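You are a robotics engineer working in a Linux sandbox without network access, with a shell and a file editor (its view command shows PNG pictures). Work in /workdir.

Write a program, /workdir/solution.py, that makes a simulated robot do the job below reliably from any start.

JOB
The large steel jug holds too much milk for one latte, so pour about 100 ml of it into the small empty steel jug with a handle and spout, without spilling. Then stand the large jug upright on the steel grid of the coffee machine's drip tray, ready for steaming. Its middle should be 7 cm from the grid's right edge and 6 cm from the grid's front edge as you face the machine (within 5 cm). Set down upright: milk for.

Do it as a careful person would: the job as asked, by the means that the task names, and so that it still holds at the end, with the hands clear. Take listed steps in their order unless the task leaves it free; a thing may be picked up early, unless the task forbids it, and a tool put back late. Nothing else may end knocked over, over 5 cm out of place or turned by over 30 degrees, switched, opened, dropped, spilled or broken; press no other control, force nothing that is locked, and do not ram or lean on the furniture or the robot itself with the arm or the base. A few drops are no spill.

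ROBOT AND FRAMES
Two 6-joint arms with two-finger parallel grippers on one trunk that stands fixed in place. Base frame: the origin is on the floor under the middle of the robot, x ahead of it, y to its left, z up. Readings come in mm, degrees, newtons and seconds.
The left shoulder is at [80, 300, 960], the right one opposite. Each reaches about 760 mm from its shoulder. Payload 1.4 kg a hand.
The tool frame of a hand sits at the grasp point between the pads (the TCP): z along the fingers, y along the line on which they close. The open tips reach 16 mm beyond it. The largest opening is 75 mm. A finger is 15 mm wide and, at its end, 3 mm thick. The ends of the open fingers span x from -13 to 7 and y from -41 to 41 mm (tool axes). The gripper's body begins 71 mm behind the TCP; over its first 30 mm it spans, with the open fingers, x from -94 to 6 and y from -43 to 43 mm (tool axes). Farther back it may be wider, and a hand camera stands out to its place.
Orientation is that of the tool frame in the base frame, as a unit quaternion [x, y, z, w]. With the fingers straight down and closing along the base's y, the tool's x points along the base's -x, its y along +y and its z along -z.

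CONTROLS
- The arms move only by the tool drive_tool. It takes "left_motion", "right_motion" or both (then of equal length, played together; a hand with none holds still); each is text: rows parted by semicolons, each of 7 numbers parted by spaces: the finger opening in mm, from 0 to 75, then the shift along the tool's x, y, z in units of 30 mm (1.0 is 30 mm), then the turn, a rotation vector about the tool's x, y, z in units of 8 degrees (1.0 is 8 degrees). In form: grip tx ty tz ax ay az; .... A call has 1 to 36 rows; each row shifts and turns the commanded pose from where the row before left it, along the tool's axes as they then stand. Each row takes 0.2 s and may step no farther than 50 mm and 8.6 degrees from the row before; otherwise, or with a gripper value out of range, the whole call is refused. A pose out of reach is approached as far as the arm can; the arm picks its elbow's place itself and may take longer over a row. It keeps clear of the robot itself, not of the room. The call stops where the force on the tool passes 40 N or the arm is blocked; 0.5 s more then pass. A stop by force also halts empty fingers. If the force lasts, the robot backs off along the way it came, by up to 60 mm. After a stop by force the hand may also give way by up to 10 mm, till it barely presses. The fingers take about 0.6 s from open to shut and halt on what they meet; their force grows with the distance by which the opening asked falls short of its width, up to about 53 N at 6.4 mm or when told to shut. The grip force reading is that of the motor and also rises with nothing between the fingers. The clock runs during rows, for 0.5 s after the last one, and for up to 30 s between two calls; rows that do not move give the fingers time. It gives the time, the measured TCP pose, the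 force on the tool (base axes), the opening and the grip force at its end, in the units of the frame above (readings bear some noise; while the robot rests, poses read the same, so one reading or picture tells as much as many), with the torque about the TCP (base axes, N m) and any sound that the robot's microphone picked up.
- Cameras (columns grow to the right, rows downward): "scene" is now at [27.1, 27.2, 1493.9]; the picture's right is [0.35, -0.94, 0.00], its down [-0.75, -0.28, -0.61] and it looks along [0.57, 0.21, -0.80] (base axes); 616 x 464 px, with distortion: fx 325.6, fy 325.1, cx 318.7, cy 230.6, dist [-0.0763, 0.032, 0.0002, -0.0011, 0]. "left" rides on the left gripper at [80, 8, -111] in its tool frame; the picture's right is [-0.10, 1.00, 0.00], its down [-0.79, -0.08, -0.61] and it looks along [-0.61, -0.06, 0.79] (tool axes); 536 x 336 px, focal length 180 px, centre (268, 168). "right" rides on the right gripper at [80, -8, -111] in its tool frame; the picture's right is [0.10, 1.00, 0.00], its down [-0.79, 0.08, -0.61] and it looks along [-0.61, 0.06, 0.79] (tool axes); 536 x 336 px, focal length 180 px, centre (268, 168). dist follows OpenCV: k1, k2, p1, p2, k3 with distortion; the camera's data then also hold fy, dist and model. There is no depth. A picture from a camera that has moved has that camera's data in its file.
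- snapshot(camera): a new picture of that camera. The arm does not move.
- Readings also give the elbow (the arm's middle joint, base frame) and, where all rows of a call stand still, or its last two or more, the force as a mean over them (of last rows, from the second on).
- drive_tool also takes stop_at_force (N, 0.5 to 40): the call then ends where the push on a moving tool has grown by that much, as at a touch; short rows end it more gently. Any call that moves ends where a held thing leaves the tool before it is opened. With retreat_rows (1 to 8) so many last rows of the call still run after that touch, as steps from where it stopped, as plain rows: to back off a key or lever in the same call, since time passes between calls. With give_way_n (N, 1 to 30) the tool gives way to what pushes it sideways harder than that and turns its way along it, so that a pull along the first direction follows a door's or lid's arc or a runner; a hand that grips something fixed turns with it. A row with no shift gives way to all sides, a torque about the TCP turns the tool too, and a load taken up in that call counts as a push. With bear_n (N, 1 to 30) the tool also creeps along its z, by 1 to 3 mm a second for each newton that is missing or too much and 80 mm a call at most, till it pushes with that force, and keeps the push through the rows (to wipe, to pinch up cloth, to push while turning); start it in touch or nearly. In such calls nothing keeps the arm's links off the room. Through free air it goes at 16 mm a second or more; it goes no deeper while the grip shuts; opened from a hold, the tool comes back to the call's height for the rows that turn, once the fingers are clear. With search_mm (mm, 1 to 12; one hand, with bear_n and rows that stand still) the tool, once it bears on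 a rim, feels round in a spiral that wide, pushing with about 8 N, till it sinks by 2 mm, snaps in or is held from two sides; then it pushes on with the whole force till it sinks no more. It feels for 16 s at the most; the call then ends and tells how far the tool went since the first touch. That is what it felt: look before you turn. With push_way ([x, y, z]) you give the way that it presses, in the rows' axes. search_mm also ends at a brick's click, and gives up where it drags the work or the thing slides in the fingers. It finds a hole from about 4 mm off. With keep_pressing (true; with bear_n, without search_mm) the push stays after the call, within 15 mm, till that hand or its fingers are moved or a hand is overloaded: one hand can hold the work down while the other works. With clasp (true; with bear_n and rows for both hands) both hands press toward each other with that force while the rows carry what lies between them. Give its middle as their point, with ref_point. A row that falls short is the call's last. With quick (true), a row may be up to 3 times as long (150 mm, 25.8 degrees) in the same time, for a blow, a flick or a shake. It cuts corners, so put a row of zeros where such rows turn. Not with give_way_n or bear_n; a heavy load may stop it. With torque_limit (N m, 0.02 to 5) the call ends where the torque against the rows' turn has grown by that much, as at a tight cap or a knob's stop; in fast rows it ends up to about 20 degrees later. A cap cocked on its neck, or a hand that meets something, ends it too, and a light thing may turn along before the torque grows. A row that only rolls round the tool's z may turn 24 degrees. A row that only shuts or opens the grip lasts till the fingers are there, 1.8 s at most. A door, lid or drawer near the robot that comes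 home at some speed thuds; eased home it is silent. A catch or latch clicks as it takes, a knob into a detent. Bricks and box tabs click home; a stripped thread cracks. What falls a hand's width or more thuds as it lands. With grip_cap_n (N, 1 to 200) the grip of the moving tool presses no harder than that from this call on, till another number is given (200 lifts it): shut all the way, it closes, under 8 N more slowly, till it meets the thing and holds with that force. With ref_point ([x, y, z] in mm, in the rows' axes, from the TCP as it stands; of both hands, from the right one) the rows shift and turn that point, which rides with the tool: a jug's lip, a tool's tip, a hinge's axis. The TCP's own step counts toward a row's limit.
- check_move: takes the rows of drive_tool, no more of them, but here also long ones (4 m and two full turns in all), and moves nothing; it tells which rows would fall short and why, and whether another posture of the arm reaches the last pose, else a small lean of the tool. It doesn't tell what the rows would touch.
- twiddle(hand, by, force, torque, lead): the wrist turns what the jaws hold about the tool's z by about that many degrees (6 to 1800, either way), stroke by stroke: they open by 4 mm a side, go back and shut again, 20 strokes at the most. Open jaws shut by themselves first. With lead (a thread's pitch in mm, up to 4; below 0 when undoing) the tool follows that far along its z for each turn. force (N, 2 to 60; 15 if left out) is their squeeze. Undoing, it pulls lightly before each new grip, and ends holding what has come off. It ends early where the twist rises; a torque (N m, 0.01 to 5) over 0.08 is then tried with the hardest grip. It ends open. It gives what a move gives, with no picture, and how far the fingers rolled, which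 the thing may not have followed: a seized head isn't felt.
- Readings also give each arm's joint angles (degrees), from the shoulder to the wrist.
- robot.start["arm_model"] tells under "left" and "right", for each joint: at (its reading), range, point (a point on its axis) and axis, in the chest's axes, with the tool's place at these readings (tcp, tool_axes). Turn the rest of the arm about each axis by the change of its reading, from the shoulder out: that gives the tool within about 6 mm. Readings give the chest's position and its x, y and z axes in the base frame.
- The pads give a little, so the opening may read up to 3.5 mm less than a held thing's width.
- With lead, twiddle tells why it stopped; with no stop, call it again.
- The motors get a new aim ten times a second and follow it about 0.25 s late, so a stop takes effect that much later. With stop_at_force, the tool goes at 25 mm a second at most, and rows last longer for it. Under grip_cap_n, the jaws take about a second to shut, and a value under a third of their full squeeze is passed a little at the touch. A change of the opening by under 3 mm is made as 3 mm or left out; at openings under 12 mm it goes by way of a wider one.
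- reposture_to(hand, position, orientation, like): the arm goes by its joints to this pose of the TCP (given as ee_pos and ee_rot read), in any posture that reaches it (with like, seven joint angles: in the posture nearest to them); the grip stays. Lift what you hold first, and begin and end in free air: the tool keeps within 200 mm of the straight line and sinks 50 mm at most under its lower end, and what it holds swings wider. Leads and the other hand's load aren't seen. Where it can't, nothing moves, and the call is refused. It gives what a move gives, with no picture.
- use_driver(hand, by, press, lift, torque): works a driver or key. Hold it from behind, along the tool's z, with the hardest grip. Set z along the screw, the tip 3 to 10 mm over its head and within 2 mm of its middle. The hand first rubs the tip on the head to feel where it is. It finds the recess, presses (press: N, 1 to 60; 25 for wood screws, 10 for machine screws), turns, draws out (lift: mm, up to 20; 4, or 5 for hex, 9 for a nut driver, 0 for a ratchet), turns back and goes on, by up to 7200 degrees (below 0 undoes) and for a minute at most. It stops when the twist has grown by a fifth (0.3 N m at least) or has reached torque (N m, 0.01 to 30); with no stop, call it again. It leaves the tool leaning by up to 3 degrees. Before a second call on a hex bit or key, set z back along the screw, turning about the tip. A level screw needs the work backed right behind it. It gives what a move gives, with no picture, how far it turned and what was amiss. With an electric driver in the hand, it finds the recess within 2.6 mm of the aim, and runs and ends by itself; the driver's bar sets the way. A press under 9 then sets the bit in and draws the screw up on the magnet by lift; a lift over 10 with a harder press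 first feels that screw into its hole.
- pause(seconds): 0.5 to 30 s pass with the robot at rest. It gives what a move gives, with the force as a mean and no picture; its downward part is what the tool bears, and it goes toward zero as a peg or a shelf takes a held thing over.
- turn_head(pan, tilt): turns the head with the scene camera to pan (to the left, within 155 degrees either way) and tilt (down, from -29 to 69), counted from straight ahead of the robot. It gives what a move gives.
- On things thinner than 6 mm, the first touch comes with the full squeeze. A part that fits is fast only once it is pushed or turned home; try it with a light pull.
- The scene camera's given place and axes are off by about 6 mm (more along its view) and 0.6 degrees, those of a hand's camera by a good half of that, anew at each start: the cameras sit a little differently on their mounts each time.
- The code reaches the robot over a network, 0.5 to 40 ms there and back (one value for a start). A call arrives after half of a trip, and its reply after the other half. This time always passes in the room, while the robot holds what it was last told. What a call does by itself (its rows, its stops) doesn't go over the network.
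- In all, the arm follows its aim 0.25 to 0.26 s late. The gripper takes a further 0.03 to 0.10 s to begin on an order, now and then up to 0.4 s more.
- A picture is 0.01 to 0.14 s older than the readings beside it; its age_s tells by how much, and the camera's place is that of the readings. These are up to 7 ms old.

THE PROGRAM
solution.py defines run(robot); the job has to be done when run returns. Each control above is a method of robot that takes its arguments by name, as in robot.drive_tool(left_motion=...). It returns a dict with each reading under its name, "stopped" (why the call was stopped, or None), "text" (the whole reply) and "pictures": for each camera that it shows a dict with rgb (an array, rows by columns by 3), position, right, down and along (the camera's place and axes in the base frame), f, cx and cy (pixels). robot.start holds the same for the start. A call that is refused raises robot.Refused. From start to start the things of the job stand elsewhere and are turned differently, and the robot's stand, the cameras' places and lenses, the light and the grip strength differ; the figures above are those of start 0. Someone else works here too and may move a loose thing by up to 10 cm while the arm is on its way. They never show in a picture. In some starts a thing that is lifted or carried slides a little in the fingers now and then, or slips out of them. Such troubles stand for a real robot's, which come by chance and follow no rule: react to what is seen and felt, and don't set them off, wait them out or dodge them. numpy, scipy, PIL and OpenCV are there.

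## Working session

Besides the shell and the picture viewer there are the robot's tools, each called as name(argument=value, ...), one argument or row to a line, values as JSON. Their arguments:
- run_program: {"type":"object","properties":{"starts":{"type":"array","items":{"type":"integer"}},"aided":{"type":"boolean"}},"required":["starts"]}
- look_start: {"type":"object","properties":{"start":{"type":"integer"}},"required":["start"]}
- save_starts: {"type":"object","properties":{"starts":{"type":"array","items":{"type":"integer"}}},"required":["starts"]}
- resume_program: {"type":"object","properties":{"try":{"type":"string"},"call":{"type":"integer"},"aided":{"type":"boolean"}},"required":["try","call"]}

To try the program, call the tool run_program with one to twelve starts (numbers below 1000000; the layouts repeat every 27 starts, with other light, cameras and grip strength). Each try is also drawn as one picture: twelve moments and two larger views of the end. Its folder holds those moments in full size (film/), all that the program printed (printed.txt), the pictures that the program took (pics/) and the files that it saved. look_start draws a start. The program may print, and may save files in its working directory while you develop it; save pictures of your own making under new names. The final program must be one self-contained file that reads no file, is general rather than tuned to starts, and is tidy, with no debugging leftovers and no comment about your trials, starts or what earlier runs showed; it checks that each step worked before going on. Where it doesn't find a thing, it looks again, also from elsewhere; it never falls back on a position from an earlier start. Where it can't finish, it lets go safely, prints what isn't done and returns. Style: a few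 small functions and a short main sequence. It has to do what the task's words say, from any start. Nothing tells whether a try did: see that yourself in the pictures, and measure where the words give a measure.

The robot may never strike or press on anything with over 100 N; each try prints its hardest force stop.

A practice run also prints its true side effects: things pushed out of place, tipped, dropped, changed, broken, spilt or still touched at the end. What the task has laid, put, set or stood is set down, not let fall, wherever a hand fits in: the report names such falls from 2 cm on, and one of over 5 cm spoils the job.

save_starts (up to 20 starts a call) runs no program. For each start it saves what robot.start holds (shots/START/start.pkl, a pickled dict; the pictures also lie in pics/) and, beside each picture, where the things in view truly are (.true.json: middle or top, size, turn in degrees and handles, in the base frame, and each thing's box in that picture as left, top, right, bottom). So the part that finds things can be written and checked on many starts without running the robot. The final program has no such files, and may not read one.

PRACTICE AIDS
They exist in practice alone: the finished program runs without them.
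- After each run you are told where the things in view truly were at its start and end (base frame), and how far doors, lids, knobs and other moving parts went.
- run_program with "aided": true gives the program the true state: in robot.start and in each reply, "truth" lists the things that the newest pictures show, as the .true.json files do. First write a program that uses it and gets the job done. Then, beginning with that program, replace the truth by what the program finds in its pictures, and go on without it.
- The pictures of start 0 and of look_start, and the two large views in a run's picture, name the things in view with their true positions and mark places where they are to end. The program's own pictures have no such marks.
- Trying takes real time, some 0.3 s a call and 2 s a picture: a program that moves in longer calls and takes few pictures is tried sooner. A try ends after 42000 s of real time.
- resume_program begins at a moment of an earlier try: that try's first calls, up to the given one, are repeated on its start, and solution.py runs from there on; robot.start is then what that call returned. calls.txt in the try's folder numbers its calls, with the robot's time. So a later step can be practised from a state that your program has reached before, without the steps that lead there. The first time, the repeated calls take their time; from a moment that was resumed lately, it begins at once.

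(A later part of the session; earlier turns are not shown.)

```bash
cd /workdir/dev; cat k.py p.py
```

```text
"""Pours about 100 ml of milk from the large jug into the small one and stands the large jug on the drip grid."""
from collections import namedtuple
from itertools import combinations, product

import cv2
import numpy as np
from scipy.ndimage import gaussian_filter, map_coordinates
from scipy.spatial.transform import Rotation

# Lengths are in mm, angles in degrees, poses are 4 x 4 matrices in the base frame.
X, Y, Z = np.eye(3)
SIDE = {"left": 1, "right": -1}
JOINT_LOW = np.array([-148, -88, 25, -88, 2, -118.0])
JOINT_HIGH = np.array([173, 118, 175, 88, 175, 118.0])
JOINT_SPRING = np.array([80, 80, 80, 10, 10, 10.0])  # N m per radian
JOINT_LAG = np.array([0.3, 0.5, 0.45, 0.4, 0.35, 0.3])  # how far friction holds a joint back
JOINT_DOUBT = np.array([0.4, 0.5, 0.5, 3.0, 1.5, 3.5])  # how far a joint's reading may be off
UPPER_ARM, FOREARM, FOREARM_BEND = 264.0, np.hypot(245, 60), np.degrees(np.arctan2(60, 245))
LONGEST_SPAN = 513.0  # from the shoulder to the wrist
COUNTER = 900.0

PORTION, SHORTFALL = 100.0, 10.0  # ml
GOAL = np.array([60.0, 70.0])  # from the grid's front edge and from its right edge
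EMPTY_WEIGHT, USUAL_FILL = 1.7, 270.0  # N, ml
POUR_LEAD = 5.0  # a running stream needs this much more tilt than brings the milk to the lip
POUR_ROWS = 11  # rows of rest at the steepest tilt
OPEN = 42.0
LEAN = 24.0  # how far the jug leans back while it is carried
HEAD_POSES = [(5, 45), (-15, 48), (22, 48), (5, 38)]
STANDING_MATCH, HELD_MATCH, CLOSE_MATCH, MILK_CONTRAST = 0.29, 0.25, 0.25, 0.02
ATTEMPTS = 8


# ---------------------------------------------------------------- geometry

def shift(x=0.0, y=0.0, z=0.0):
    offset = np.stack(np.broadcast_arrays(x, y, z), -1)
    pose = np.tile(np.eye(4), offset.shape[:-1] + (1, 1))
    pose[..., :3, 3] = offset
    return pose


def spin(vector):
    """The pose that turns by a rotation vector, or a stack of them."""
    vector = np.radians(np.asarray(vector, float))
    pose = np.tile(np.eye(4), vector.shape[:-1] + (1, 1))
    pose[..., :3, :3] = Rotation.from_rotvec(vector.reshape(-1, 3)).as_matrix().reshape(vector.shape + (3,))
    return pose


def turn(axis, angle):
    return spin(np.multiply.outer(angle, axis))


def apply(pose, points):
    return np.asarray(points) @ pose[..., :3, :3].swapaxes(-1, -2) + pose[..., None, :3, 3]


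def inverse(pose):
    return np.linalg.inv(pose)


def unshifted(pose):
    return shift(*-pose[:3, 3]) @ pose


def azimuth_of(vector):
    return np.degrees(np.arctan2(vector[1], vector[0]))


def tool_axes(azimuth, pitch=0.0, roll=0.0):
    """Fingers pointing toward the azimuth, pitched down from level; roll 0 has the camera beneath."""
    return turn(Z, azimuth) @ turn(Y, 90.0 + pitch) @ turn(Z, roll)


def step(start, end):
    """Shift and rotation vector from one pose to another, in the axes of the first."""
    change = inverse(start) @ end
    return change[:3, 3], np.degrees(Rotation.from_matrix(change[:3, :3]).as_rotvec())


def line(start, end, mm=20.0, degrees=5.0):
    """Poses along the straight way, without the first."""
    offset, angle = step(start, end)
    count = int(max(np.linalg.norm(offset) / mm, np.linalg.norm(angle) / degrees)) + 1
    share = np.arange(1, count + 1)[:, None] / count
    return start @ shift(*(share * offset).T) @ spin(share * angle)


# ---------------------------------------------------------------- arm model

def joints(hand, pose):
    """Joint angles for tool poses; where a pose is beyond reach, the tool falls short but keeps its direction."""
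    side = SIDE[hand]
    wrist = pose[..., :3, 3] - 166.4 * pose[..., :3, 2] - 44.0 * pose[..., :3, 0] - [60, 300 * side, 960]
    azimuth = np.degrees(np.arctan2(wrist[..., 1], wrist[..., 0]))
    axes = turn(Z, -azimuth) @ pose
    yaw = np.degrees(np.arcsin(np.clip(axes[..., 1, 2], -1, 1)))
    pitch = np.arctan2(-axes[..., 2, 2], axes[..., 0, 2])
    sin, cos = np.sin(pitch), np.cos(pitch)
    roll = np.degrees(np.arctan2(sin * axes[..., 0, 1] + cos * axes[..., 2, 1],
                                 -sin * axes[..., 0, 0] - cos * axes[..., 2, 0]))
    out, up = np.hypot(wrist[..., 0], wrist[..., 1]) - 20 - 74 * cos, wrist[..., 2] + 74 * sin
    span = np.minimum(np.hypot(out, up), LONGEST_SPAN)
    inner = np.clip((span ** 2 + UPPER_ARM ** 2 - FOREARM ** 2) / (2 * span * UPPER_ARM), -1, 1)
    outer = np.clip((span ** 2 - UPPER_ARM ** 2 - FOREARM ** 2) / (2 * UPPER_ARM * FOREARM), -1, 1)
    shoulder = np.degrees(np.arctan2(out, up) - np.arccos(inner))
    elbow = np.degrees(np.arccos(outer)) + FOREARM_BEND
    return np.stack([-side * azimuth, shoulder, elbow, np.degrees(pitch) + 90 - shoulder - elbow,
                     90 + side * yaw, -side * roll], -1)


def chain(hand, angles):
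    """Tool pose, and each joint's place and axis, for joint angles."""
    side = SIDE[hand]
    links = [((60, 300 * side, 960), -side * Z, 0), ((20, 0, 0), Y, 0), ((0, 0, UPPER_ARM), Y, 90),
             ((245, 0, 60), Y, 0), ((74, 0, 0), side * Z, 90), ((0, 0, 0), -side * X, 0)]
    pose, places, axes = np.eye(4), [], []
    for index, (offset, axis, zero) in enumerate(links):
        pose = pose @ shift(*offset) @ turn(axis, angles[..., index] - zero)
        places.append(pose[..., :3, 3])
        axes.append(pose[..., :3, :3] @ axis)
    return pose @ turn(Y, 90.0) @ shift(44, 0, 166.4), np.stack(places, -2), np.stack(axes, -2)


def joint_path(hand, poses):
    """Tool poses through some others by the shortest way of the joints, without the first."""
    angles = joints(hand, np.array(poses))
    legs = [np.linspace(a, b, int(np.abs(b - a).max() / 3.5) + 2)[1:] for a, b in zip(angles, angles[1:])]
    return chain(hand, np.vstack(legs))[0]


def sag(hand, angles, weight, centre):
    """How far the soft joints give under a weight (N) whose centre is given in the tool frame."""
    tool, places, axes = chain(hand, angles)
    torque = (np.cross(apply(tool, [centre]) - places, -Z) * axes).sum(-1) / 1000
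    return np.degrees(np.asarray(weight)[..., None] * torque / JOINT_SPRING)


def slack(angles):
    """Degrees left to the nearest joint limit."""
    return np.minimum(angles - JOINT_LOW, JOINT_HIGH - angles).min(-1)
from v import *


# ---------------------------------------------------------------- planning

Grasp = namedtuple("Grasp", "hand tool by_handle")  # tool: its pose in the jug's frame
Room = namedtuple("Room", "eye machine small large", defaults=[None])

# Obstacles are upright prisms with rounded corners: x, y and z ranges, and the radius.
MACHINE_SOLIDS = [(-32, 300, -25, 293, -61, -12, 0), (120, 300, -25, 293, 0, 450, 0), (-5, 300, -25, 293, 182, 450, 0),
                  (66, 66, 75, 75, 158, 190, 40), (26, 26, 7, 7, 70, 190, 8), (76, 76, 204, 204, 0, 190, 34),
                  (-30, 300, 293, 900, -61, 60, 0), (-30, 300, -600, -60, -61, 40, 0)]
SMALL_SOLIDS = [(0, 0, 0, 0, 0, 88, 36), (30, 60, -4, 4, 20, 81, 5), (-40, -30, 0, 0, 65, 90, 7)]
LARGE_SOLIDS = [(0, 0, 0, 0, 0, 108, 44), (-50, 72, 0, 0, 25, 108, 9)]
BASE_SOLIDS = [(320, 2000, -2000, 2000, 0, COUNTER - 15, 0), (-100, 30, -130, 130, 0, 1600, 50)]
# The hand and the held jug are sets of balls: x, y, z and the radius.
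HAND_BALLS = np.array([(x, side * y, z, r) for side in (1, -1) for x, y, z, r in
                       [(0, 20, 4, 12), (-12, 26, -24, 22), (-36, 28, -60, 36), (-44, 20, -95, 42)]]
                      + [(-44, 0, -135, 38), (95, 0, -122, 20), (55, 0, -132, 14), (15, 0, -140, 14)])
JUG_BALLS = np.array([(*point, 8) for height in (10, 40, 70, 98)
                      for point in ring(wall_radius(height) - 6, np.arange(0, 360, 45), height)]
                     + [(-49, 0, 103, 7), (-41, 0, 86, 7), (70, 0, 32, 9), (72, 0, 62, 9)])
# A level hand pinches the flat top of the handle from the side, so that rolling the wrist pours.
# Where the handle can't be reached, a pinch on the rim serves to stand the jug elsewhere first.
GRASPS = ([Grasp(hand, shift(51 / np.cos(np.radians(slant)), 0, 94)
                 @ tool_axes(side * (slant - 90), 0, -side * 90.0), True)
           for hand in SIDE for side in (1, -1) for slant in (2, 13, 24)]
          + [Grasp(hand, turn(Z, azimuth) @ shift(39, 0, 99) @ tool_axes(side * 90.0, 38), False)
             for hand in SIDE for side in (1, -1) for azimuth in (-132, -104, -76, -48, 48, 76, 104, 132)])
SKIM, CLEAR = 18.0, 120.0  # lifts for moving the jug on the counter, and over the small jug
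AZIMUTHS = np.arange(0, 360, 12.0)


def distance(frame, solids, points):
    """From each point to the nearest of some prisms."""
    back = inverse(frame)
    local = points @ back[:3, :3].T + back[:3, 3]
    x, y, z = local[..., 0], local[..., 1], local[..., 2]
    return np.min([np.hypot(np.maximum(np.hypot(x - x.clip(x0, x1), y - y.clip(y0, y1)) - radius, 0),
                            z - z.clip(z0, z1)) for x0, x1, y0, y1, z0, z1, radius in solids], 0)


def clearance(room, centres, radii):
    obstacles = [(np.eye(4), BASE_SOLIDS), (room.machine, MACHINE_SOLIDS),
                 (room.small, SMALL_SOLIDS), (room.large, LARGE_SOLIDS)]
    gaps = [distance(frame, solids, centres) for frame, solids in obstacles if frame is not None]
    return (np.min(gaps, 0) - radii).min(-1)


def arm_balls(hand, angles):
    tool, places, axes = chain(hand, angles)
    forearm = places[..., 2:3, :] + np.linspace(0, 1, 5)[:, None] * (places[..., 3:4, :] - places[..., 2:3, :])
    wrist = places[..., 4:5, :] + SIDE[hand] * np.array([[0], [72]]) * axes[..., 4:5, :]
    return (np.concatenate([apply(tool, HAND_BALLS[:, :3]), forearm, wrist], -2),
            np.r_[HAND_BALLS[:, 3], 55, 45, 40, 40, 45, 48, 44])


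def risk(room, hand, tools, jugs=None):
    """Grows as tool poses near a joint's limit or an obstacle; infinite where they can't be taken."""
    angles = joints(hand, tools)
    usable = slack(angles) > 7
    gap = clearance(room, *arm_balls(hand, angles[usable]))
    if jugs is not None:
        gap = np.minimum(gap, clearance(room, apply(jugs[usable], JUG_BALLS[:, :3]), JUG_BALLS[:, 3]))
    risks = np.full(usable.shape, np.inf)
    risks[usable] = np.where(gap > 6, (12 / slack(angles[usable])) ** 2 + (12 / np.maximum(gap, 6)) ** 2, np.inf)
    return risks


def carry_risk(room, grasp, jugs):
    return risk(room, grasp.hand, jugs @ grasp.tool, jugs)


def leaning(tool):
    """The level hand rolled back, so that the jug's wall rests on the lower finger and the jug can swing little."""
    return shift(*tool[:3, 3]) @ tool_axes(azimuth_of(tool[:, 2]), 0, np.sign(tool[2, 1]) * (90 + LEAN))


def approach(tool):
    """The tool's poses on the way to a grasp: looking from above, before the jug, close to it and on it."""
    looking = shift(z=85 + 90 * tool[..., 2, 2]) @ tool @ shift(15, 0, -62)
    return np.stack([looking, tool @ shift(-6, 0, -62), tool @ shift(z=-30), tool], -3)


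def pick_risk(room, grasp, jugs):
    reaching = risk(room, grasp.hand, approach(jugs @ grasp.tool)).max(-1)
    return np.maximum(reaching, carry_risk(room, grasp, shift(z=SKIM) @ jugs)) + 4 * (not grasp.by_handle)


def skim_risk(room, grasp, jug, stations):
    """The risk of moving the jug low over the counter to each station."""
    start, ends = (joints(grasp.hand, shift(z=SKIM) @ pose @ grasp.tool) for pose in (jug, stations))
    tools = chain(grasp.hand, np.linspace(start, ends, 9))[0]
    return carry_risk(room, grasp, tools @ inverse(grasp.tool)).max(0)


def pour_poses(small, azimuth, tilt, margin=14.0):
    """The jug tilted with its lip over the small one's mouth, as low as keeps the two apart."""
    tilted = shift(*small[:3, 3]) @ turn(Z, azimuth) @ shift(3, 0, 108) @ turn(Y, -np.asarray(tilt)) @ shift(*-LIP)
    raised = shift(z=np.arange(0, 130, 2.0)) @ tilted[..., None, :, :]
    gaps = (distance(small, SMALL_SOLIDS, apply(raised, JUG_BALLS[:, :3])) - JUG_BALLS[:, 3]).min(-1)
    return shift(z=2.0 * (gaps < margin).sum(-1)) @ tilted


def in_sight(room, grasp, jugs, targets):
    """Whether the head camera sees the targets past the arm that holds the jug."""
    centres, radii = arm_balls(grasp.hand, joints(grasp.hand, jugs @ grasp.tool))
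    return unblocked(room.eye, targets, centres, radii + 12)


def best(risks, options):
    return risks.min(), options[risks.argmin()]


def plan_pour(room, grasp):
    """The risk and the handle's azimuth of the best way to pour."""
    jugs = pour_poses(room.small, AZIMUTHS[:, None], [0, 30, 45, 60, 72.0])
    seen = (in_sight(room, grasp, jugs[:, 2], apply(jugs[:, 2], [105 * Z])[:, 0])
            & in_sight(room, grasp, jugs[:, 0], room.small[:3, 3] + 88 * Z))
    toward = room.eye[:2] - room.small[:2, 3]
    facing_away = jugs[:, 0, :2, 0] @ toward / np.linalg.norm(toward)
    height = apply(jugs[:, 2], [LIP])[:, 0, 2] - COUNTER - 108
    risks = carry_risk(room, grasp, jugs).max(-1) + 0.5 * (facing_away + 0.4) ** 2 + height / 60
    return best(np.where(seen, risks, np.inf), AZIMUTHS)


def plan_gauge(room, grasp):
    """The risk and the jug's pose of the best way to show its inside to the head camera."""
    ahead, sideways, azimuth = grid([225, 250], SIDE[grasp.hand] * np.array([0, 50]), AZIMUTHS)
    away = np.hypot(ahead, sideways)
    jugs = shift(*room.eye) @ shift(ahead, sideways, -105 - 1.35 * away) @ turn(Z, azimuth)
    seen = in_sight(room, grasp, jugs, jugs[:, :3, 3] + 105 * Z) & in_sight(room, grasp, jugs, jugs[:, :3, 3] + 10 * Z)
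    return best(np.where(seen, carry_risk(room, grasp, jugs) + away / 200 - 1, np.inf), jugs)


def way_in(jug):
    """The jug's poses from before the machine to just over its place on the grid."""
    return shift(np.array([-150, -120, -90, -60, -30, 0]), 0, np.array([50, 50, 40, 26, 22, 20])) @ jug[..., None, :, :]


def plan_place(room, grasp):
    """The risk and the jug's pose of the best way to stand it on the grid."""
    short, aside, azimuth = grid([0, 6, 12, 20], [6, 12, 18], AZIMUTHS)
    jugs = room.machine @ shift(GOAL[0] - short, GOAL[1] + aside) @ turn(Z, azimuth)
    way_out = risk(room, grasp.hand, jugs @ grasp.tool @ shift(z=-60))
    risks = np.maximum(carry_risk(room, grasp, way_in(jugs)).max(-1), way_out)
    return best(risks + (short / 8) ** 2 + aside / 60, jugs)


def plan_showing(room, grasp, target):
    """The jug's pose before the machine in which the arm hides little of it from the head camera."""
    turned = np.arange(-48, 49, 12.0)
    jugs = shift(z=25) @ way_in(target)[0] @ turn(Z, turned)
    marks = apply(jugs, ring(41, *grid(np.arange(0, 360, 45), [40, 105])))
    hidden = 1 - in_sight(room, grasp, jugs[:, None], marks).mean(1)
    return best(carry_risk(room, grasp, jugs) + 6 * hidden + np.abs(turned) / 30, jugs)[1]


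def plan_stations(room, near, goal_risks):
    """Poses to stand the jug at, and for each the risk of going on from there to the goal."""
    x, y, azimuth = grid([420, 480], np.clip(near[1, 3], -120, 120) + np.arange(-240, 241, 60), AZIMUTHS)
    stations = shift(x, y, COUNTER) @ turn(Z, azimuth)
    risks = np.array([pick_risk(room, grasp, stations) for grasp in GRASPS])
    totals = np.array(goal_risks)
    for _ in range(3):
        onward = (risks + totals[:, None]).min(0) + 2 + np.abs(y - near[1, 3]) / 400
        totals = np.minimum(goal_risks, (risks + onward).min(1))
    return stations, onward


def plan_grasp(room, jug, goal_risks, misses):
    """The risk ahead, the number of the next grasp, and where to stand the jug if that one doesn't serve the goal."""
    stations, onward = plan_stations(room, jug, goal_risks)
    options = []
    for index, grasp in enumerate(GRASPS):
        taking = pick_risk(room, grasp, jug) + 1.5 * misses[index] ** 2
        if taking < np.inf:
            risks = skim_risk(room, grasp, jug, stations) + pick_risk(room, grasp, stations) + onward
            moving, station = best(risks, stations)
            options += [(taking + goal_risks[index], index, None), (taking + moving, index, station)]
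    return min(options, key=lambda option: option[0], default=(np.inf, None, None))


def route(room, hand, start, end, held):
    """Tool poses from start to end: directly, or with the arm drawn in on the way if that is clearer."""
    middle = joints(hand, np.array([start, end])).mean(0)
    drawn_in = chain(hand, np.r_[middle[0], 0, 125, middle[1:4].sum() - 125, middle[4:]])[0]

    def crowding(tools):
        gap = clearance(room, *arm_balls(hand, joints(hand, tools)))
        if held is not None:
            gap = np.minimum(gap, clearance(room, apply(tools @ inverse(held), JUG_BALLS[:, :3]), JUG_BALLS[:, 3]))
        return np.square(np.maximum(25 - gap, 0)).sum()

    direct, around = joint_path(hand, [start, end]), joint_path(hand, [start, drawn_in, end])
    return around if room and crowding(around) + 100 < crowding(direct) else direct
```

```bash
cd /workdir/dev; cat m.py j.py
```

```text
from p import *


# ---------------------------------------------------------------- moving

class Setback(Exception):
    """A step did not work; the robot has to draw back and look again."""


class Arm:
    """Drives one arm to wanted poses, aiming off by what its joints give, hold back and misread."""

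    def __init__(self, robot, hand):
        self.robot, self.hand, self.reply = robot, hand, robot.start
        self.opening, self.weight, self.centre = OPEN, 0.0, np.zeros(3)
        self.bias, self.doubt = np.zeros(6), np.diag(JOINT_DOUBT ** 2)
        self.way_out = []  # the poses that lead back into free air
        self.take_stock()

    @property
    def read(self):
        pose = shift(*self.reply[self.hand + "_ee_pos"])
        pose[:3, :3] = Rotation.from_quat(self.reply[self.hand + "_ee_rot"]).as_matrix()
        return pose

    @property
    def fix(self):
        """Takes poses that go by the readings to the true ones."""
        angles = joints(self.hand, self.read)
        return chain(self.hand, angles + self.bias)[0] @ inverse(chain(self.hand, angles)[0])

    @property
    def at(self):
        return self.fix @ self.read

    @property
    def holding(self):
        return self.opening == 0 and self.reply[self.hand + "_opening"] > 1

    @property
    def askew(self):
        """Whether the fingers stand wider than the jug's sheet steel is thick."""
        return self.holding and self.reply[self.hand + "_opening"] > 8

    @property
    def miss(self):
        """How far the tool is from the wanted pose, counting 2 mm for a degree."""
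        offset, angle = step(self.at, self.want)
        return max(np.linalg.norm(offset), 2 * np.linalg.norm(angle))

    def calibrate(self, seen):
        """Learns the joints' bias from how the standing jug seems to lean and hover (a Kalman step)."""
        angles, jug = joints(self.hand, self.at), self.fix @ seen
        _, places, axes = chain(self.hand, angles)
        middle = apply(jug, [70 * Z])[0]
        effect = np.c_[axes[:, :2], np.radians(np.cross(axes, middle - places))[:, 2]].T
        error = np.r_[np.degrees(np.cross(jug[:3, 2], Z))[:2], COUNTER + 70 - middle[2]]
        gain = self.doubt @ effect.T @ inverse(effect @ self.doubt @ effect.T + np.diag([1.4, 1.4, 5.0]) ** 2)
        self.bias, self.doubt = self.bias + gain @ error, self.doubt - gain @ effect @ self.doubt
        self.angles = self.angles + gain @ error
        self.want = chain(self.hand, joints(self.hand, self.want) + gain @ error)[0]

    def stay(self):
        """Makes the place where the arm has come to rest the wanted one."""
        self.want, self.trim, self.lag = self.at, np.zeros(6), np.zeros(6)
        self.angles = joints(self.hand, self.want)

    def aim_for(self, angles, weight):
        angles = angles - self.bias - sag(self.hand, angles, weight, self.centre)
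        return chain(self.hand, np.clip(angles, JOINT_LOW + 1, JOINT_HIGH - 1))[0]

    def take_stock(self):
        """Infers the motors' aim from the readings."""
        self.stay()
        self.aim = self.aim_for(self.angles, self.weight)

    def follow(self, poses, weight=None, rest=2):
        """Goes through the poses, a row each, while the borne weight changes to the one given."""
        path = joints(self.hand, np.array(poses))
        if self.weight and slack(path).min() < -6:
            raise Setback(f"the {self.hand} arm can't carry the jug that way")
        weights = np.linspace(self.weight, self.weight if weight is None else weight, len(poses) + 1)[1:]
        aims = [self.aim]
        for angles, borne in zip(path + self.trim, weights):
            self.lag, self.angles = np.clip(self.lag + 2 * (angles - self.angles), -JOINT_LAG, JOINT_LAG), angles
            aims += list(line(aims[-1], self.aim_for(angles + self.lag, borne), 45, 8.2))
        aims += [aims[-1]] * rest
        self.want, self.weight = poses[-1], weights[-1]
        for first in range(1, len(aims), 36):
            self.send(aims[first:first + 36])

    def send(self, aims):
        rows = []
        for aim in aims:
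            offset, angle = step(self.aim, aim)
            rows.append(" ".join(f"{value:.5f}" for value in [self.opening, *offset / 30, *angle / 8]))
            self.aim = aim
        try:
            self.reply = self.robot.drive_tool(**{self.hand + "_motion": ";".join(rows)})
        except self.robot.Refused as refusal:
            self.reply = {**self.reply, "stopped": f"refused, {refusal}"}
        if self.reply["stopped"]:
            self.weight *= self.holding
            self.take_stock()
            raise Setback(f"the {self.hand} arm stopped: {self.reply['stopped']}")
        if self.weight and not self.holding:
            self.weight = 0.0
            self.stay()
            raise Setback("the jug has left the fingers")

    def go(self, pose, mm=15.0, degrees=4.0, **options):
        self.follow(line(self.want, pose, mm, degrees), **options)

    def settle(self, mm=2.5):
        """Trims the aim until the readings agree with the wanted pose; for free air only."""
        for gain in (0.8, 0.6, 0.5):
            if self.miss < mm:
                return
            error = joints(self.hand, self.want) - joints(self.hand, self.at)
            self.trim = self.trim + np.clip(gain * error, -1.2, 1.2)
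            self.follow([self.want], rest=1)
        if self.miss > 10:
            self.stay()
            raise Setback(f"something holds the {self.hand} arm back")

    def grip(self, opening):
        self.opening = opening
        self.follow([self.want], rest=4)

    def release(self):
        """Takes the spring out of the joints, so that the hand stays where it is, and opens."""
        self.stay()
        self.follow([self.want], weight=0.0)
        self.grip(OPEN)
        back = self.want @ shift(z=-62)
        self.way_out = [back, shift(z=80) @ back]

    def leave(self, weight):
        while self.way_out:
            self.go(self.way_out.pop(0), mm=10, weight=weight * self.holding, rest=0)


class Hold:
    """The jug in a hand: turns wanted poses of the jug into poses of the tool, as pictures correct them."""

    def __init__(self, arm, grasp, jug):
        self.arm, self.grasp = arm, grasp
        self.offset = (jug @ grasp.tool)[:3, 3] - arm.at[:3, 3] - 3 * Z
        arm.centre = apply(inverse(grasp.tool), [(3, 0, 40)])[0]

    @property
    def jug(self):
        return shift(*self.offset) @ self.arm.at @ inverse(self.grasp.tool)

    @property
    def tilt(self):
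        return np.degrees(np.arccos(min(self.jug[2, 2], 1.0)))

    def tools(self, jugs):
        return shift(*-self.offset) @ jugs @ self.grasp.tool

    def balls(self):
        centres, radii = arm_balls(self.arm.hand, joints(self.arm.hand, self.arm.at))
        return centres + self.offset, radii

    def find(self, view, spread=14):
        """Sees where the jug is and how far it has turned in the fingers; its height and tilt go by the readings."""
        shape = partly_hidden(bare_jug_outline, self.jug, *self.balls())
        jug, match = view.fit(shape, self.jug, [spread, spread, spread / 5, 0, 0, 5])
        if match < HELD_MATCH:
            raise Setback("the jug isn't seen in the hand")
        tool = self.grasp.tool
        turned = shift(*tool[:3, 3]) @ unshifted(inverse(jug) @ self.arm.at)
        self.grasp = self.grasp._replace(tool=turned)
        self.offset[:2] = (jug @ turned)[:2, 3] - self.arm.at[:2, 3]
        return jug
from m import *


# ---------------------------------------------------------------- the job

class Job:
    """The robot's arms and what it has found out so far."""

    def __init__(self, robot):
        self.robot, self.arms = robot, {hand: Arm(robot, hand) for hand in SIDE}
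        self.room = self.jug = self.hold = None
        self.volume, self.poured, self.lead, self.steepest = USUAL_FILL, 0.0, POUR_LEAD, 0.0
        self.tipped = self.placed = False
        self.misses = np.zeros(len(GRASPS))  # how often each grasp has failed since the jug was last held

    def view(self, camera="scene"):
        return View(self.robot.snapshot(camera=camera)["pictures"][camera])


def weight_of(volume):
    return EMPTY_WEIGHT + 0.0101 * volume


def travel(job, arm, tool):
    """Takes the hand through free air to a pose; a jug held by its handle goes and arrives leaning back."""
    arm.leave(weight_of(job.volume))
    arm.trim = np.zeros(6)
    if arm.holding and job.hold.grasp.by_handle:
        arm.go(leaning(arm.want), degrees=3, rest=0)
        tool = leaning(tool)
    room = job.room and job.room._replace(large=None if job.hold else job.jug)
    arm.follow(route(room, arm.hand, arm.want, tool, job.hold.grasp.tool if arm.holding else None))


def carry(job, jug):
    arm, tool = job.hold.arm, job.hold.tools(jug)
    travel(job, arm, tool)
    if arm.askew:
        raise Setback("the jug has swung round in the fingers")
    arm.go(tool, degrees=3)
    arm.settle(5)


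def clear_view(job):
    """Swings both arms out to the sides; a jug that is still held goes along."""
    if job.hold and not job.hold.arm.holding:
        job.hold = None
    for arm in job.arms.values():
        if arm.opening == 0 and not (job.hold and job.hold.arm is arm):
            arm.release()
        side = SIDE[arm.hand]
        tool = shift(225, 535 * side, 1130) @ tool_axes(55 * side, 55)
        if arm.holding:
            held = job.hold.grasp.tool
            tool = shift(260, 600 * side, 1150) @ turn(Z, 55 * side - azimuth_of(held[:, 2])) @ unshifted(held)
        if not np.allclose(arm.want, tool, atol=0.1):
            travel(job, arm, tool)
        if arm.miss > 15:
            arm.take_stock()


def survey(job):
    """Finds the machine and the jugs that stand on the counter, turning the head until it sees them."""
    clear_view(job)
    for pan, tilt in HEAD_POSES:
        job.robot.turn_head(pan=pan, tilt=tilt)
        job.robot.pause(seconds=0.5)
        view = job.view()
        machine, machine_match = find_machine(view)
        jugs = find_jugs(view, machine, [SMALL] if job.hold else [SMALL, np.eye(4)])
        if min(machine_match, *(match for _, match in jugs)) > STANDING_MATCH:
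            job.room, job.jug = Room(view.eye, machine, jugs[0][0] @ inverse(SMALL)), None if job.hold else jugs[1][0]
            return
    raise Setback("the two jugs and the coffee machine aren't all in sight")


def sight_jug(job, arm, expected, spread, limit):
    """Finds the standing jug with the hand's camera, within a limit of where it is expected."""
    view, guesses = job.view(arm.hand), shift(z=np.array([0, -1.7, 1.7]) * spread[2]) @ inverse(arm.fix) @ expected
    seen, match = max((view.fit(jug_outline, guess, spread) for guess in guesses), key=lambda found: found[1])
    if match < CLOSE_MATCH:
        raise Setback("the jug isn't where it stood")
    arm.calibrate(seen)
    jug = arm.fix @ seen
    if np.linalg.norm(jug[:2, 3] - expected[:2, 3]) > limit:
        raise Setback("the jug has moved")
    return jug


def pick_up(job, grasp):
    """Homes in on the jug with the hand's camera, pinches it and lifts it just off the counter."""
    arm = job.arms[grasp.hand]
    look = approach(job.jug @ grasp.tool)[0]
    travel(job, arm, look)
    arm.settle(5)
    jug = sight_jug(job, arm, job.jug, [16, 16, 12, 3, 3, 5], 45)
    _, before, _, pinch = approach(jug @ grasp.tool)
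    if slack(joints(arm.hand, np.array([before, pinch]))).min() < 2:
        raise Setback("the jug is out of this hand's reach")
    arm.way_out = [look]
    arm.go(before)
    arm.settle(5)
    *_, close, pinch = approach(sight_jug(job, arm, jug, [3, 3, 3, 1.5, 1.5, 2], 14) @ grasp.tool)
    arm.way_out = [before, look]
    arm.go(close, mm=7)
    arm.settle()
    arm.go(pinch, mm=5)
    if arm.miss > 10:
        raise Setback("the fingers are caught on the jug")
    arm.grip(0)
    if not arm.holding:
        raise Setback("the fingers missed the jug")
    job.hold = Hold(arm, grasp, job.jug)
    low = shift(z=SKIM) @ arm.at
    carried = leaning(low) if grasp.by_handle else low
    arm.way_out = [carried, shift(z=carrying_height(grasp) - SKIM) @ carried]
    arm.go(low, mm=2, weight=weight_of(job.volume))


def carrying_height(grasp):
    return CLEAR if grasp.by_handle else 50


def set_down(job, place):
    """Lowers the jug from just above a place, leaves its weight to that, and lets go."""
    hold, arm = job.hold, job.hold.arm
    arm.go(hold.tools(shift(z=4) @ place), mm=2.5, rest=0)
    arm.follow(line(arm.want, hold.tools(shift(z=-3) @ place), mm=0.7), weight=0.0)
    if hold.jug[2, 3] < place[2, 3] - 25:
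        raise Setback("nothing bears the jug there")
    job.jug, job.hold = place, None
    arm.release()


def move_over(job, station):
    """Moves the jug low over the counter and stands it there."""
    arm = job.hold.arm
    arm.way_out = []
    arm.follow(joint_path(arm.hand, [arm.want, job.hold.tools(shift(z=SKIM) @ station)]))
    arm.way_out = [shift(z=50) @ arm.want]
    set_down(job, station)


def let_loose(job, place):
    """Lowers a jug that hangs askew onto its edge, and eases it upright with open fingers."""
    arm, tool = job.hold.arm, job.hold.tools(place)
    arm.go(leaning(shift(z=30) @ tool), mm=1, weight=0.0)
    job.jug, job.hold = place, None
    arm.grip(OPEN)
    arm.go(tool, mm=2.5, degrees=2)
    arm.release()


def stand_aside(job, goal_risks):
    """Stands the carried jug on the counter where another grasp can take it on."""
    hold, arm, height = job.hold, job.hold.arm, carrying_height(job.hold.grasp)
    stations, onward = plan_stations(job.room, job.room.small, goal_risks)
    lowering = carry_risk(job.room, hold.grasp, shift(z=height) @ stations) + pick_risk(job.room, hold.grasp, stations)
    risk_ahead, station = best(lowering + onward, stations)
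    if risk_ahead == np.inf:
        raise Setback("there is no free place for the jug")
    travel(job, arm, hold.tools(shift(z=height) @ station))
    arm.way_out = [arm.want]
    arm.go(shift(z=45 - height) @ arm.want, mm=8)
    if arm.askew:
        let_loose(job, station)
    else:
        arm.go(hold.tools(shift(z=SKIM) @ station), degrees=3)
        set_down(job, station)


def take_hold(job, goal_risk):
    """Gets the jug into a grasp that serves a goal, turning it on the counter first where need be."""
    for _ in range(6):
        if job.hold and not job.hold.arm.askew and goal_risk(job.room, job.hold.grasp) < np.inf:
            return
        goal_risks = [goal_risk(job.room, grasp) for grasp in GRASPS]
        if job.hold:
            stand_aside(job, goal_risks)
        else:
            risk_ahead, choice, station = plan_grasp(job.room, job.jug, goal_risks, job.misses)
            if risk_ahead == np.inf:
                raise Setback("no hand can get at the jug")
            job.misses[choice] += 1
            pick_up(job, GRASPS[choice])
            job.misses[:] = 0
            if station is None:
                return
            move_over(job, station)
        survey(job)
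    raise Setback("the jug didn't come into the right grasp")


def pour_risk(room, grasp):
    if not grasp.by_handle:
        return np.inf
    slanting = 25 * grasp.tool[0, 2] ** 2
    return plan_pour(room, grasp)[0] + plan_gauge(room, grasp)[0] + min(place_risk(room, grasp), 6) + slanting


def place_risk(room, grasp):
    return plan_place(room, grasp)[0] if grasp.by_handle else np.inf


def gauge(job):
    """Shows the jug to the head camera, reads how much milk it holds, and books what has left it."""
    hold = job.hold
    carry(job, plan_gauge(job.room, hold.grasp)[1])
    job.robot.pause(seconds=1.0)
    view = job.view()
    volume, contrast = milk_volume(view, hold.find(view, 18))
    if contrast < MILK_CONTRAST:
        raise Setback("the milk's level can't be made out")
    if job.tipped:
        job.poured += job.volume - volume
        job.lead = job.steepest - tilt_for(volume)
        print(f"Poured so far: {job.poured:.0f} ml")
    job.volume, job.tipped, hold.arm.weight = volume, False, weight_of(volume)


def aim_at_small(job):
    """Checks that the small jug still stands where it did, and corrects the held jug's place by the same picture."""
    hold, stood, view = job.hold, job.room.small @ SMALL, job.view()
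    centres, radii = hold.balls()
    held = apply(hold.jug, [25 * Z, 55 * Z, 85 * Z])
    shape = partly_hidden(jug_outline, stood, np.r_[centres, held], np.r_[radii, 45, 45, 45])
    small, match = view.fit(shape, stood, [5, 5, 0, 0, 0, 4], (2, 1, 1, 1, 0, 0, 0))
    if match < HELD_MATCH or np.linalg.norm(small[:2, 3] - stood[:2, 3]) > 10:
        raise Setback("the small jug isn't where it stood")
    hold.find(view)


def tip(job, ready, steepest, volume_after):
    """Tilts the jug over the small one, first to just short of pouring, then on, and back."""
    hold, arm = job.hold, job.hold.arm
    azimuth = plan_pour(job.room, hold.grasp)[1]

    def tools(first, last, per_row, margin):
        tilts = np.linspace(first, last, int(abs(last - first) / per_row) + 2)
        return hold.tools(pour_poses(job.room.small, azimuth, tilts, margin))

    carry(job, pour_poses(job.room.small, azimuth, 0.0, 32))
    aim_at_small(job)
    arm.way_out = [arm.want]
    arm.follow(tools(0, ready, 2.5, 28))
    arm.settle(5)
    aim_at_small(job)
    arm.go(tools(ready, ready, 1, 14)[0], mm=5)
    arm.settle(4)
    job.tipped, job.steepest = True, steepest
    arm.follow(tools(ready, steepest, 0.8, 14), weight=weight_of(volume_after), rest=0)
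    aimed = steepest + np.clip(steepest - hold.tilt, 0, 2)
    arm.follow(tools(steepest, aimed, 0.8, 14), rest=POUR_ROWS)
    job.steepest = hold.tilt
    arm.follow(np.vstack([tools(aimed, ready, 3, 14), tools(ready, 0, 3.5, 28)]))
    arm.way_out = []


def pour(job):
    """Pours in rounds and reads the level after each; the first falls short on purpose and shows how the jug pours."""
    for _ in range(8):
        if not (job.hold and job.tipped) or job.hold.arm.askew:
            take_hold(job, pour_risk)
        gauge(job)
        if job.poured > PORTION - SHORTFALL:
            return
        if pour_risk(job.room, job.hold.grasp) < np.inf:
            volume_after = job.volume - (PORTION - job.poured) * (0.55 if job.poured < 20 else 1.0)
            ready = tilt_for(job.volume) + min(job.lead - POUR_LEAD, 0) - 5
            tip(job, ready, tilt_for(volume_after) + job.lead, volume_after)
    raise Setback("the milk doesn't run")


def stand_on_grid(job):
    """Carries the jug to the machine, corrects its place there by a picture, and sets it down on the grid."""
    hold, arm = job.hold, job.hold.arm
    carry(job, plan_showing(job.room, hold.grasp, plan_place(job.room, hold.grasp)[1]))
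    hold.find(job.view())
    risk_ahead, target = plan_place(job.room, hold.grasp)
    if risk_ahead == np.inf:
        raise Setback("the jug has turned too far in the fingers")
    way = way_in(target)
    arm.follow(joint_path(arm.hand, [arm.want, *hold.tools(way[:2])]))
    arm.settle(5)
    arm.way_out = list(hold.tools(way[[5, 3, 1]]))
    arm.follow(np.vstack([line(a, b, mm=8) for a, b in zip(hold.tools(way[1:]), hold.tools(way[2:]))]))
    set_down(job, target)
    job.placed = True
    back = arm.way_out[0]
    arm.way_out = [back, shift(-60, 0, 30) @ back]


def stands_on_grid(job):
    clear_view(job)
    jug, match = job.view().fit(jug_outline, job.jug, [12, 12, 0, 0, 0, 8])
    off = apply(inverse(job.room.machine), [jug[:3, 3]])[0, :2] - GOAL
    return match > STANDING_MATCH and np.linalg.norm(off) < 45


def give_up(job):
    try:
        clear_view(job)
        if job.hold:
            stand_aside(job, np.zeros(len(GRASPS)))
            clear_view(job)
    except Setback as problem:
        print("Can't clear the hands:", problem)
    if job.poured < PORTION - SHORTFALL:
        print(f"Not done: only about {job.poured:.0f} of {PORTION:.0f} ml are poured.")
    print("Not done: the large jug isn't seen standing on the grid.")


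def run(robot):
    job = Job(robot)
    for _ in range(ATTEMPTS):
        try:
            if not job.placed:
                survey(job)
                if job.poured <= PORTION - SHORTFALL:
                    pour(job)
                take_hold(job, place_risk)
                stand_on_grid(job)
            if stands_on_grid(job):
                print(f"Done: about {job.poured:.0f} ml are poured, and the large jug stands on the grid.")
                return
            break
        except Setback as problem:
            print("Looking again:", problem)
    give_up(job)
```

```bash
cd /workdir/dev; cat x_s.py; echo ------; cat x_v.py; echo -----; cat xv.sh; echo ----; cat ser.py; echo ----; cat an6.py; echo; echo ---; cat spy.py
```

```text
import pickle
CASES = @P@
def true_jug(r):
    t = [t for t in r.get('truth', []) if t['name'] == 'milk jug'][0]
    return shift(*t['centre'][:2], COUNTER) @ turn(Z, t['yaw']) @ shift(-10.5), t
def run(robot):
    job = Job(robot); survey(job); arm = job.arms['left']; out = []
    for _ in range(3):
        try:
            seen = []; _s = sight_jug
            def sj(*a):
                seen.append(_s(*a)); seen.append(true_jug(arm.reply)[0]); return seen[-2]
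            globals()['sight_jug'] = sj
            pick_up(job, GRASPS[0]); break
        except Setback as e: print(e); survey(job)
        finally: globals()['sight_jug'] = _s
    off = seen[-2][:3, 3] - seen[-1][:3, 3]
    lean0 = unshifted(seen[-2]) @ inverse(unshifted(seen[-1]))
    def J(): t = true_jug(arm.reply)[0]; return shift(*off + t[:3, 3]) @ lean0 @ unshifted(t)
    home = seen[-2] @ turn(Z, -18); arm.way_out = []
    def G(s, dz=0, px=51): return shift(px / np.cos(np.radians(s)), 0, 94) @ tool_axes(s - 90, 0, -90.0) @ shift(z=dz)
    def state():
        t = true_jug(arm.reply)[1]
        return [arm.reply['left_opening'], *apply(inverse(arm.at), [t['centre'] + off])[0].round(1), (azimuth_of(arm.at[:, 2]) - azimuth_of(J()[:, 0]) + 270) % 360 - 180, t['tilt']]
    def down(level):
        arm.go(level, mm=6, degrees=5, rest=0)
        j = J(); back = shift(*home[:3, 3]) @ turn(Z, azimuth_of(home[:, 0]) - azimuth_of(j[:, 0])) @ shift(*-j[:3, 3]) @ level
        arm.follow(np.vstack([line(level, back, 8, 4), line(back, shift(z=-SKIM - 3) @ back, mm=2.5)]), weight=0.0, rest=0)
        arm.opening = OPEN; arm.follow([arm.want] * 2 + list(line(arm.want, arm.want @ shift(z=-28), mm=11)), rest=0)
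    down(arm.want)
    order = np.random.default_rng(int(abs(home[1, 3]) * 10)).permutation(len(CASES))
    try:
      for i in order:
        s, ex, lean, ez, g = CASES[i]; pitch = 0; dz = 12; pre = []
        tool = J() @ G(s) @ shift(ex, 0, ez)
        arm.go(tool @ shift(-3, 0, -28), rest=0)
        try: arm.settle()
        except Setback as e: print(e); arm.take_stock()
        arm.go(tool @ shift(-3, 0, -6), mm=5, rest=0)
        arm.go(tool @ shift(9, 0, -6), mm=3, rest=0); pre.append(state())
        tool = tool @ shift(6, 0, dz)
        arm.go(tool, mm=4, rest=0); pre.append(state())
        arm.opening = 0; arm.follow([arm.want], rest=2)
        low = shift(z=SKIM) @ arm.at; az = azimuth_of(low[:, 2]); rec = [state()]
        test = shift(z=4 if lean > 15 else 10) @ shift(*low[:3, 3]) @ tool_axes(az, -pitch, -90 - lean)
        arm.go(low, mm=4, weight=4.2, rest=0)
        arm.go(test, degrees=4, rest=0); rec.append(state())
        for o in (g, 0):
            if o and rec[-1][0] > 4 or not o and rec[-1][1] < 20: rec.append(rec[-1]); continue
            arm.reply = robot.drive_tool(left_motion=f'{o} 0 0 0 0 0 0'); rec.append(state())
        out.append((CASES[i], np.array(rec + pre)))
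        if rec[-1][0] > 8 or abs(rec[-1][1] - rec[1][1]) > 15:
            arm.weight = 0.0; arm.opening = 16; arm.go(shift(z=8) @ tool, mm=3, degrees=3, rest=0); arm.grip(OPEN); arm.go(tool @ shift(z=-30 - dz))
            if true_jug(arm.reply)[1]['tilt'] > 5: print('fell'); break
        else: down(low)
    except Exception as e: print(repr(e))
    pickle.dump(out, open('series.pkl', 'wb')); print(len(out))
    arm.weight = 0; arm.opening = OPEN; arm.go(arm.want @ shift(z=-40)); arm.go(shift(z=150) @ arm.want); job.hold = None; clear_view(job); robot.turn_head(pan=-100, tilt=69)
------


DS, DZ, LEAN, GS = @P@
def run(robot):
    arm = Arm(robot, 'left')
    def say(tag=''):
        t = [t for t in arm.reply.get('truth', []) if t['name'] == 'milk jug']
        print(tag, arm.reply[arm.hand + '_opening'], *(t and [*apply(inverse(arm.read), [t[0]['centre']])[0].round().astype(int), int(t[0]['yaw']), t[0]['tilt']]), end=' |')
    axis = arm.want @ shift(51, 0, 28); about = lambda a: axis @ turn(Y, -a) @ inverse(axis)
    w = arm.want; arm.go(w @ shift(z=-10), rest=0); arm.follow([about(a) @ w @ shift(z=-10) for a in np.linspace(0, DS, 10)]); arm.settle()
    arm.go(arm.want @ shift(0, 0, 40 + 51 * np.tan(np.radians(DS)) + DZ), mm=5); print('az', azimuth_of(arm.read[:, 2]).round()); say('in')
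    arm.grip(0); say('shut'); robot.snapshot(camera='left')
    arm.centre = np.array([48, 54, 0.])
    low = shift(z=SKIM) @ arm.at
    try:
        arm.go(low, mm=2, weight=4.2); say('low')
        arm.go(leaning(low), mm=10); say('lean')
        arm.go(shift(z=100) @ leaning(low), mm=10); say('UP'); robot.snapshot(camera='left')
        for g in GS:
            if arm.askew: break
            arm.reply = robot.drive_tool(left_motion=f'{g} 0 0 0 0 0 0'); say(g)
            arm.reply = robot.drive_tool(left_motion='0 0 0 0 0 0 0'); say()
    except Setback as e: print(e)
    robot.turn_head(pan=-60, tilt=69)
-----
sed "s/@P@/$1/" ${2:-x_v.py} > x_tmp.py; ./mk.sh k.py v.py p.py m.py j.py x_tmp.py
----
import sys,pickle,numpy as np
R={}
for d in sys.argv[1:]:
    for c,r in pickle.load(open(d+'/series.pkl','rb')):
        ang=lambda k: np.degrees(np.arctan2(r[k,2]-r[k,0]/2,r[k,1]-7))
        f=lambda k:'%2.0f,%2.0f,%3.0f'%(r[k,4],r[k,1],r[k,3]+r[k,1]*np.tan(np.radians(r[k,4])))
        R.setdefault(c,[]).append(' > '.join(f(k) for k in [*range(4,len(r)),0,1])+' o%.1f sw%3.0f %s'%(r[1,0],ang(2)-ang(1),'BIG' if r[3,0]>8 or abs(r[3,1]-r[1,1])>15 else '%+3.0f'%(r[3,4]-r[1,4])))
for c in sorted(R): print('%2d %2d %2d %2d %2d:'%c,' | '.join(R[c]))
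----
from t import *
from p import *
import sys
def name(g): i=[k for k,h in enumerate(GRASPS) if h is g][0]; return f"{g.hand[0]}{'+-'[i//3%2]}{i%3}" if i<12 else f"{g.hand[0]}rim{i}"
def room_of(s):
    tr=truth(s); gy=thing(tr,'brewing spot')['top'][1]
    return Room(np.array([35,8,1494.]),shift(731,gy-75,961),true_jug(tr,'small milk jug',9)), true_jug(tr)
def solve(room,J):
    P=[plan_pour(room,g) for g in GRASPS[:12]]; M=[plan_gauge(room,g) for g in GRASPS[:12]]; Q=[plan_place(room,g) for g in GRASPS[:12]]
    goal=[p[0]+m[0]+min(q[0],6) for p,m,q in zip(P,M,Q)]+[np.inf]*(len(GRASPS)-12); out=''
    for k in range(4):
        r,i,st=plan_grasp(room,J,goal,np.zeros(len(GRASPS)))
        if r==np.inf: return out+' FAIL'
        g=GRASPS[i]
        out+=f' {name(g)}({pick_risk(room,g,J):.1f})'
        if r==np.inf: return out+' FAIL'
        if st is None: return out+f' pour {P[i][0]:.1f}@{P[i][1]} gauge {M[i][0]:.1f}@{yaw_of(M[i][1]):.0f} place {Q[i][0]:.1f}@{yaw_of(Q[i][1]):.0f},{Q[i][1][1,3]-room.machine[1,3]:.0f} best {min(q[0] for q in Q):.1f}'
        J=st; out+=f'->{st[:2,3].round()},{yaw_of(st):.0f}'
    return out
if __name__=='__main__':
  if len(sys.argv)>1:
    rng=np.random.default_rng(int(sys.argv[1])); n=0
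    for k in range(150):
        s=k%27; room,J=room_of(s); a=rng.uniform(0,7); d=shift(*(rng.uniform(50,100)*np.array([np.cos(a),np.sin(a)])))
        if k%2: J=d@J@turn(Z,rng.uniform(-20,20))
        else: room=room._replace(small=d@room.small)
        if min(J[0,3],room.small[0,3])<380 or max(J[0,3],room.small[0,3])>640 or np.linalg.norm(J[:2,3]-room.small[:2,3])<130: continue
        o=solve(room,J); n+=1
        if 'FAIL' in o or 'best inf' in o or o.count('->')>2 or 'pour 9' in o or 'gauge 8' in o: print(s,J[:2,3].round(),round(yaw_of(J)),room.small[:2,3].round(),o)
    print(n); sys.exit()
  for s in range(27):
    room,J=room_of(s); t0=time.time(); print(s,solve(room,J),round(time.time()-t0,1))

---


import pickle, time
np.set_printoptions(suppress=True, linewidth=200, precision=1)
LOG = []
class Spy:
    def __init__(s, robot): s.robot = robot; s.start = robot.start; s.Refused = robot.Refused
    def __getattr__(s, name):
        def call(**kw):
            r = getattr(s.robot, name)(**kw)
            LOG.append(dict(call=name, kw=kw, r={k: v for k, v in r.items() if k != 'pictures'}))
            return r
        return call
def _wrap(owner, name, what):
    f = owner[name] if isinstance(owner, dict) else getattr(owner, name)
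    def g(*a, **k):
        LOG.append(dict(call='>' + name)); out = f(*a, **k); LOG.append(dict(call='<' + name, **what(a, out))); return out
    if isinstance(owner, dict): owner[name] = g
    else: setattr(owner, name, g)
_wrap(View, 'fit', lambda a, o: dict(shape=a[1].__name__ if a[1].__name__!='outline' else ('bare_masked' if abs(np.linalg.norm(a[2][:3,0])-1)<.01 else 'small_masked'), pts=apply(o[0], a[1](a[0].eye_in(o[0]))[0]).astype(np.float32) if len(LOG)<1e9 else 0, guess=a[2], spread=a[3], pose=o[0], match=o[1]))
_wrap(globals(), 'milk_volume', lambda a, o: dict(jug=a[1], out=o))
_wrap(globals(), 'find_jugs', lambda a, o: dict(machine=a[1], out=o))
_wrap(globals(), 'plan_grasp', lambda a, o: dict(risk=o[0], grasp=o[1], station=o[2]))
_wrap(globals(), 'tip', lambda a, o: dict(args=a[1:], reached=a[0].steepest, small=a[0].room.small))
for _n in ('pick_up', 'set_down', 'stand_on_grid', 'stand_aside'): _wrap(globals(), _n, lambda a, o: dict(target=a[0].jug, tool=a[0].hold and a[0].hold.grasp.tool.copy(), offset=a[0].hold and a[0].hold.offset.copy()))
_wrap(Arm, 'calibrate', lambda a, o: dict(hand=a[0].hand, bias=a[0].bias.copy(), jug=a[0].fix @ a[1]))
_wrap(Hold, 'find', lambda a, o: dict(tool=a[0].grasp.tool.copy(), offset=a[0].offset.copy(), jug=a[0].jug))
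_wrap(Job, '__init__', lambda a, o: globals().update(JOB=a[0]) or {})
def peek(job):
    """dev only: look into the small jug with a hand camera"""
    if job.hold or not job.placed: return
    s = job.room.small[:3, 3]; opts = []
    for hand in SIDE:
        cam = np.array([80, 8 * SIDE[hand], -111.]); along = np.array([-.61, -.06 * SIDE[hand], .79])
        for az in np.arange(-90, 91, 15.):
            for roll in (0, 180, 90, -90):
                for pitch in (10, 25, 40, 55, 70, 85):
                    T = tool_axes(az, pitch, roll); d = T[:3, :3] @ along
                    for el in (62,):
                        h = d[:2] / np.linalg.norm(d[:2]); ray = np.r_[h * np.cos(np.radians(el)), -np.sin(np.radians(el))]
                        ang = np.degrees(np.arccos(ray @ d)); inT = T[:3, :3].T @ ray
                        if ang > 32 or inT[0] < -.5: continue
                        opts.append((hand, shift(*(s + 86 * Z - 135 * ray - T[:3, :3] @ cam)) @ T))
    room = job.room
    rs = [risk(room, h, T[None])[0] + (30 / max(clearance(room, *arm_balls(h, joints(h, T))), 1)) ** 2 + 2 * (not job.arms[h].bias.any()) for h, T in opts]
    if min(rs) > 6: return print('no peek')
    h, T = opts[int(np.argmin(rs))]; arm = job.arms[h]
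    travel(job, arm, shift(z=40) @ T); arm.go(T); arm.settle(5); v = job.view(h)
    J, m = v.fit(jug_outline, inverse(arm.fix) @ room.small @ SMALL, [14, 14, 8, 2, 2, 5])
    LOG.append(dict(call='peek', pose=J, fix=arm.fix))
    J = J.copy(); out = milk_volume(v, J)
    print('PEEK', round(m, 2), round(out[0] * .82 ** 3), round(out[1], 3))
    arm.go(shift(z=60) @ T)
_run = run
def run(robot):
    try:
        _run(Spy(robot))
        try: peek(JOB)
        except Setback as e: print('peek failed', e)
    finally: pickle.dump(LOG, open('log.pkl', 'wb'))
```

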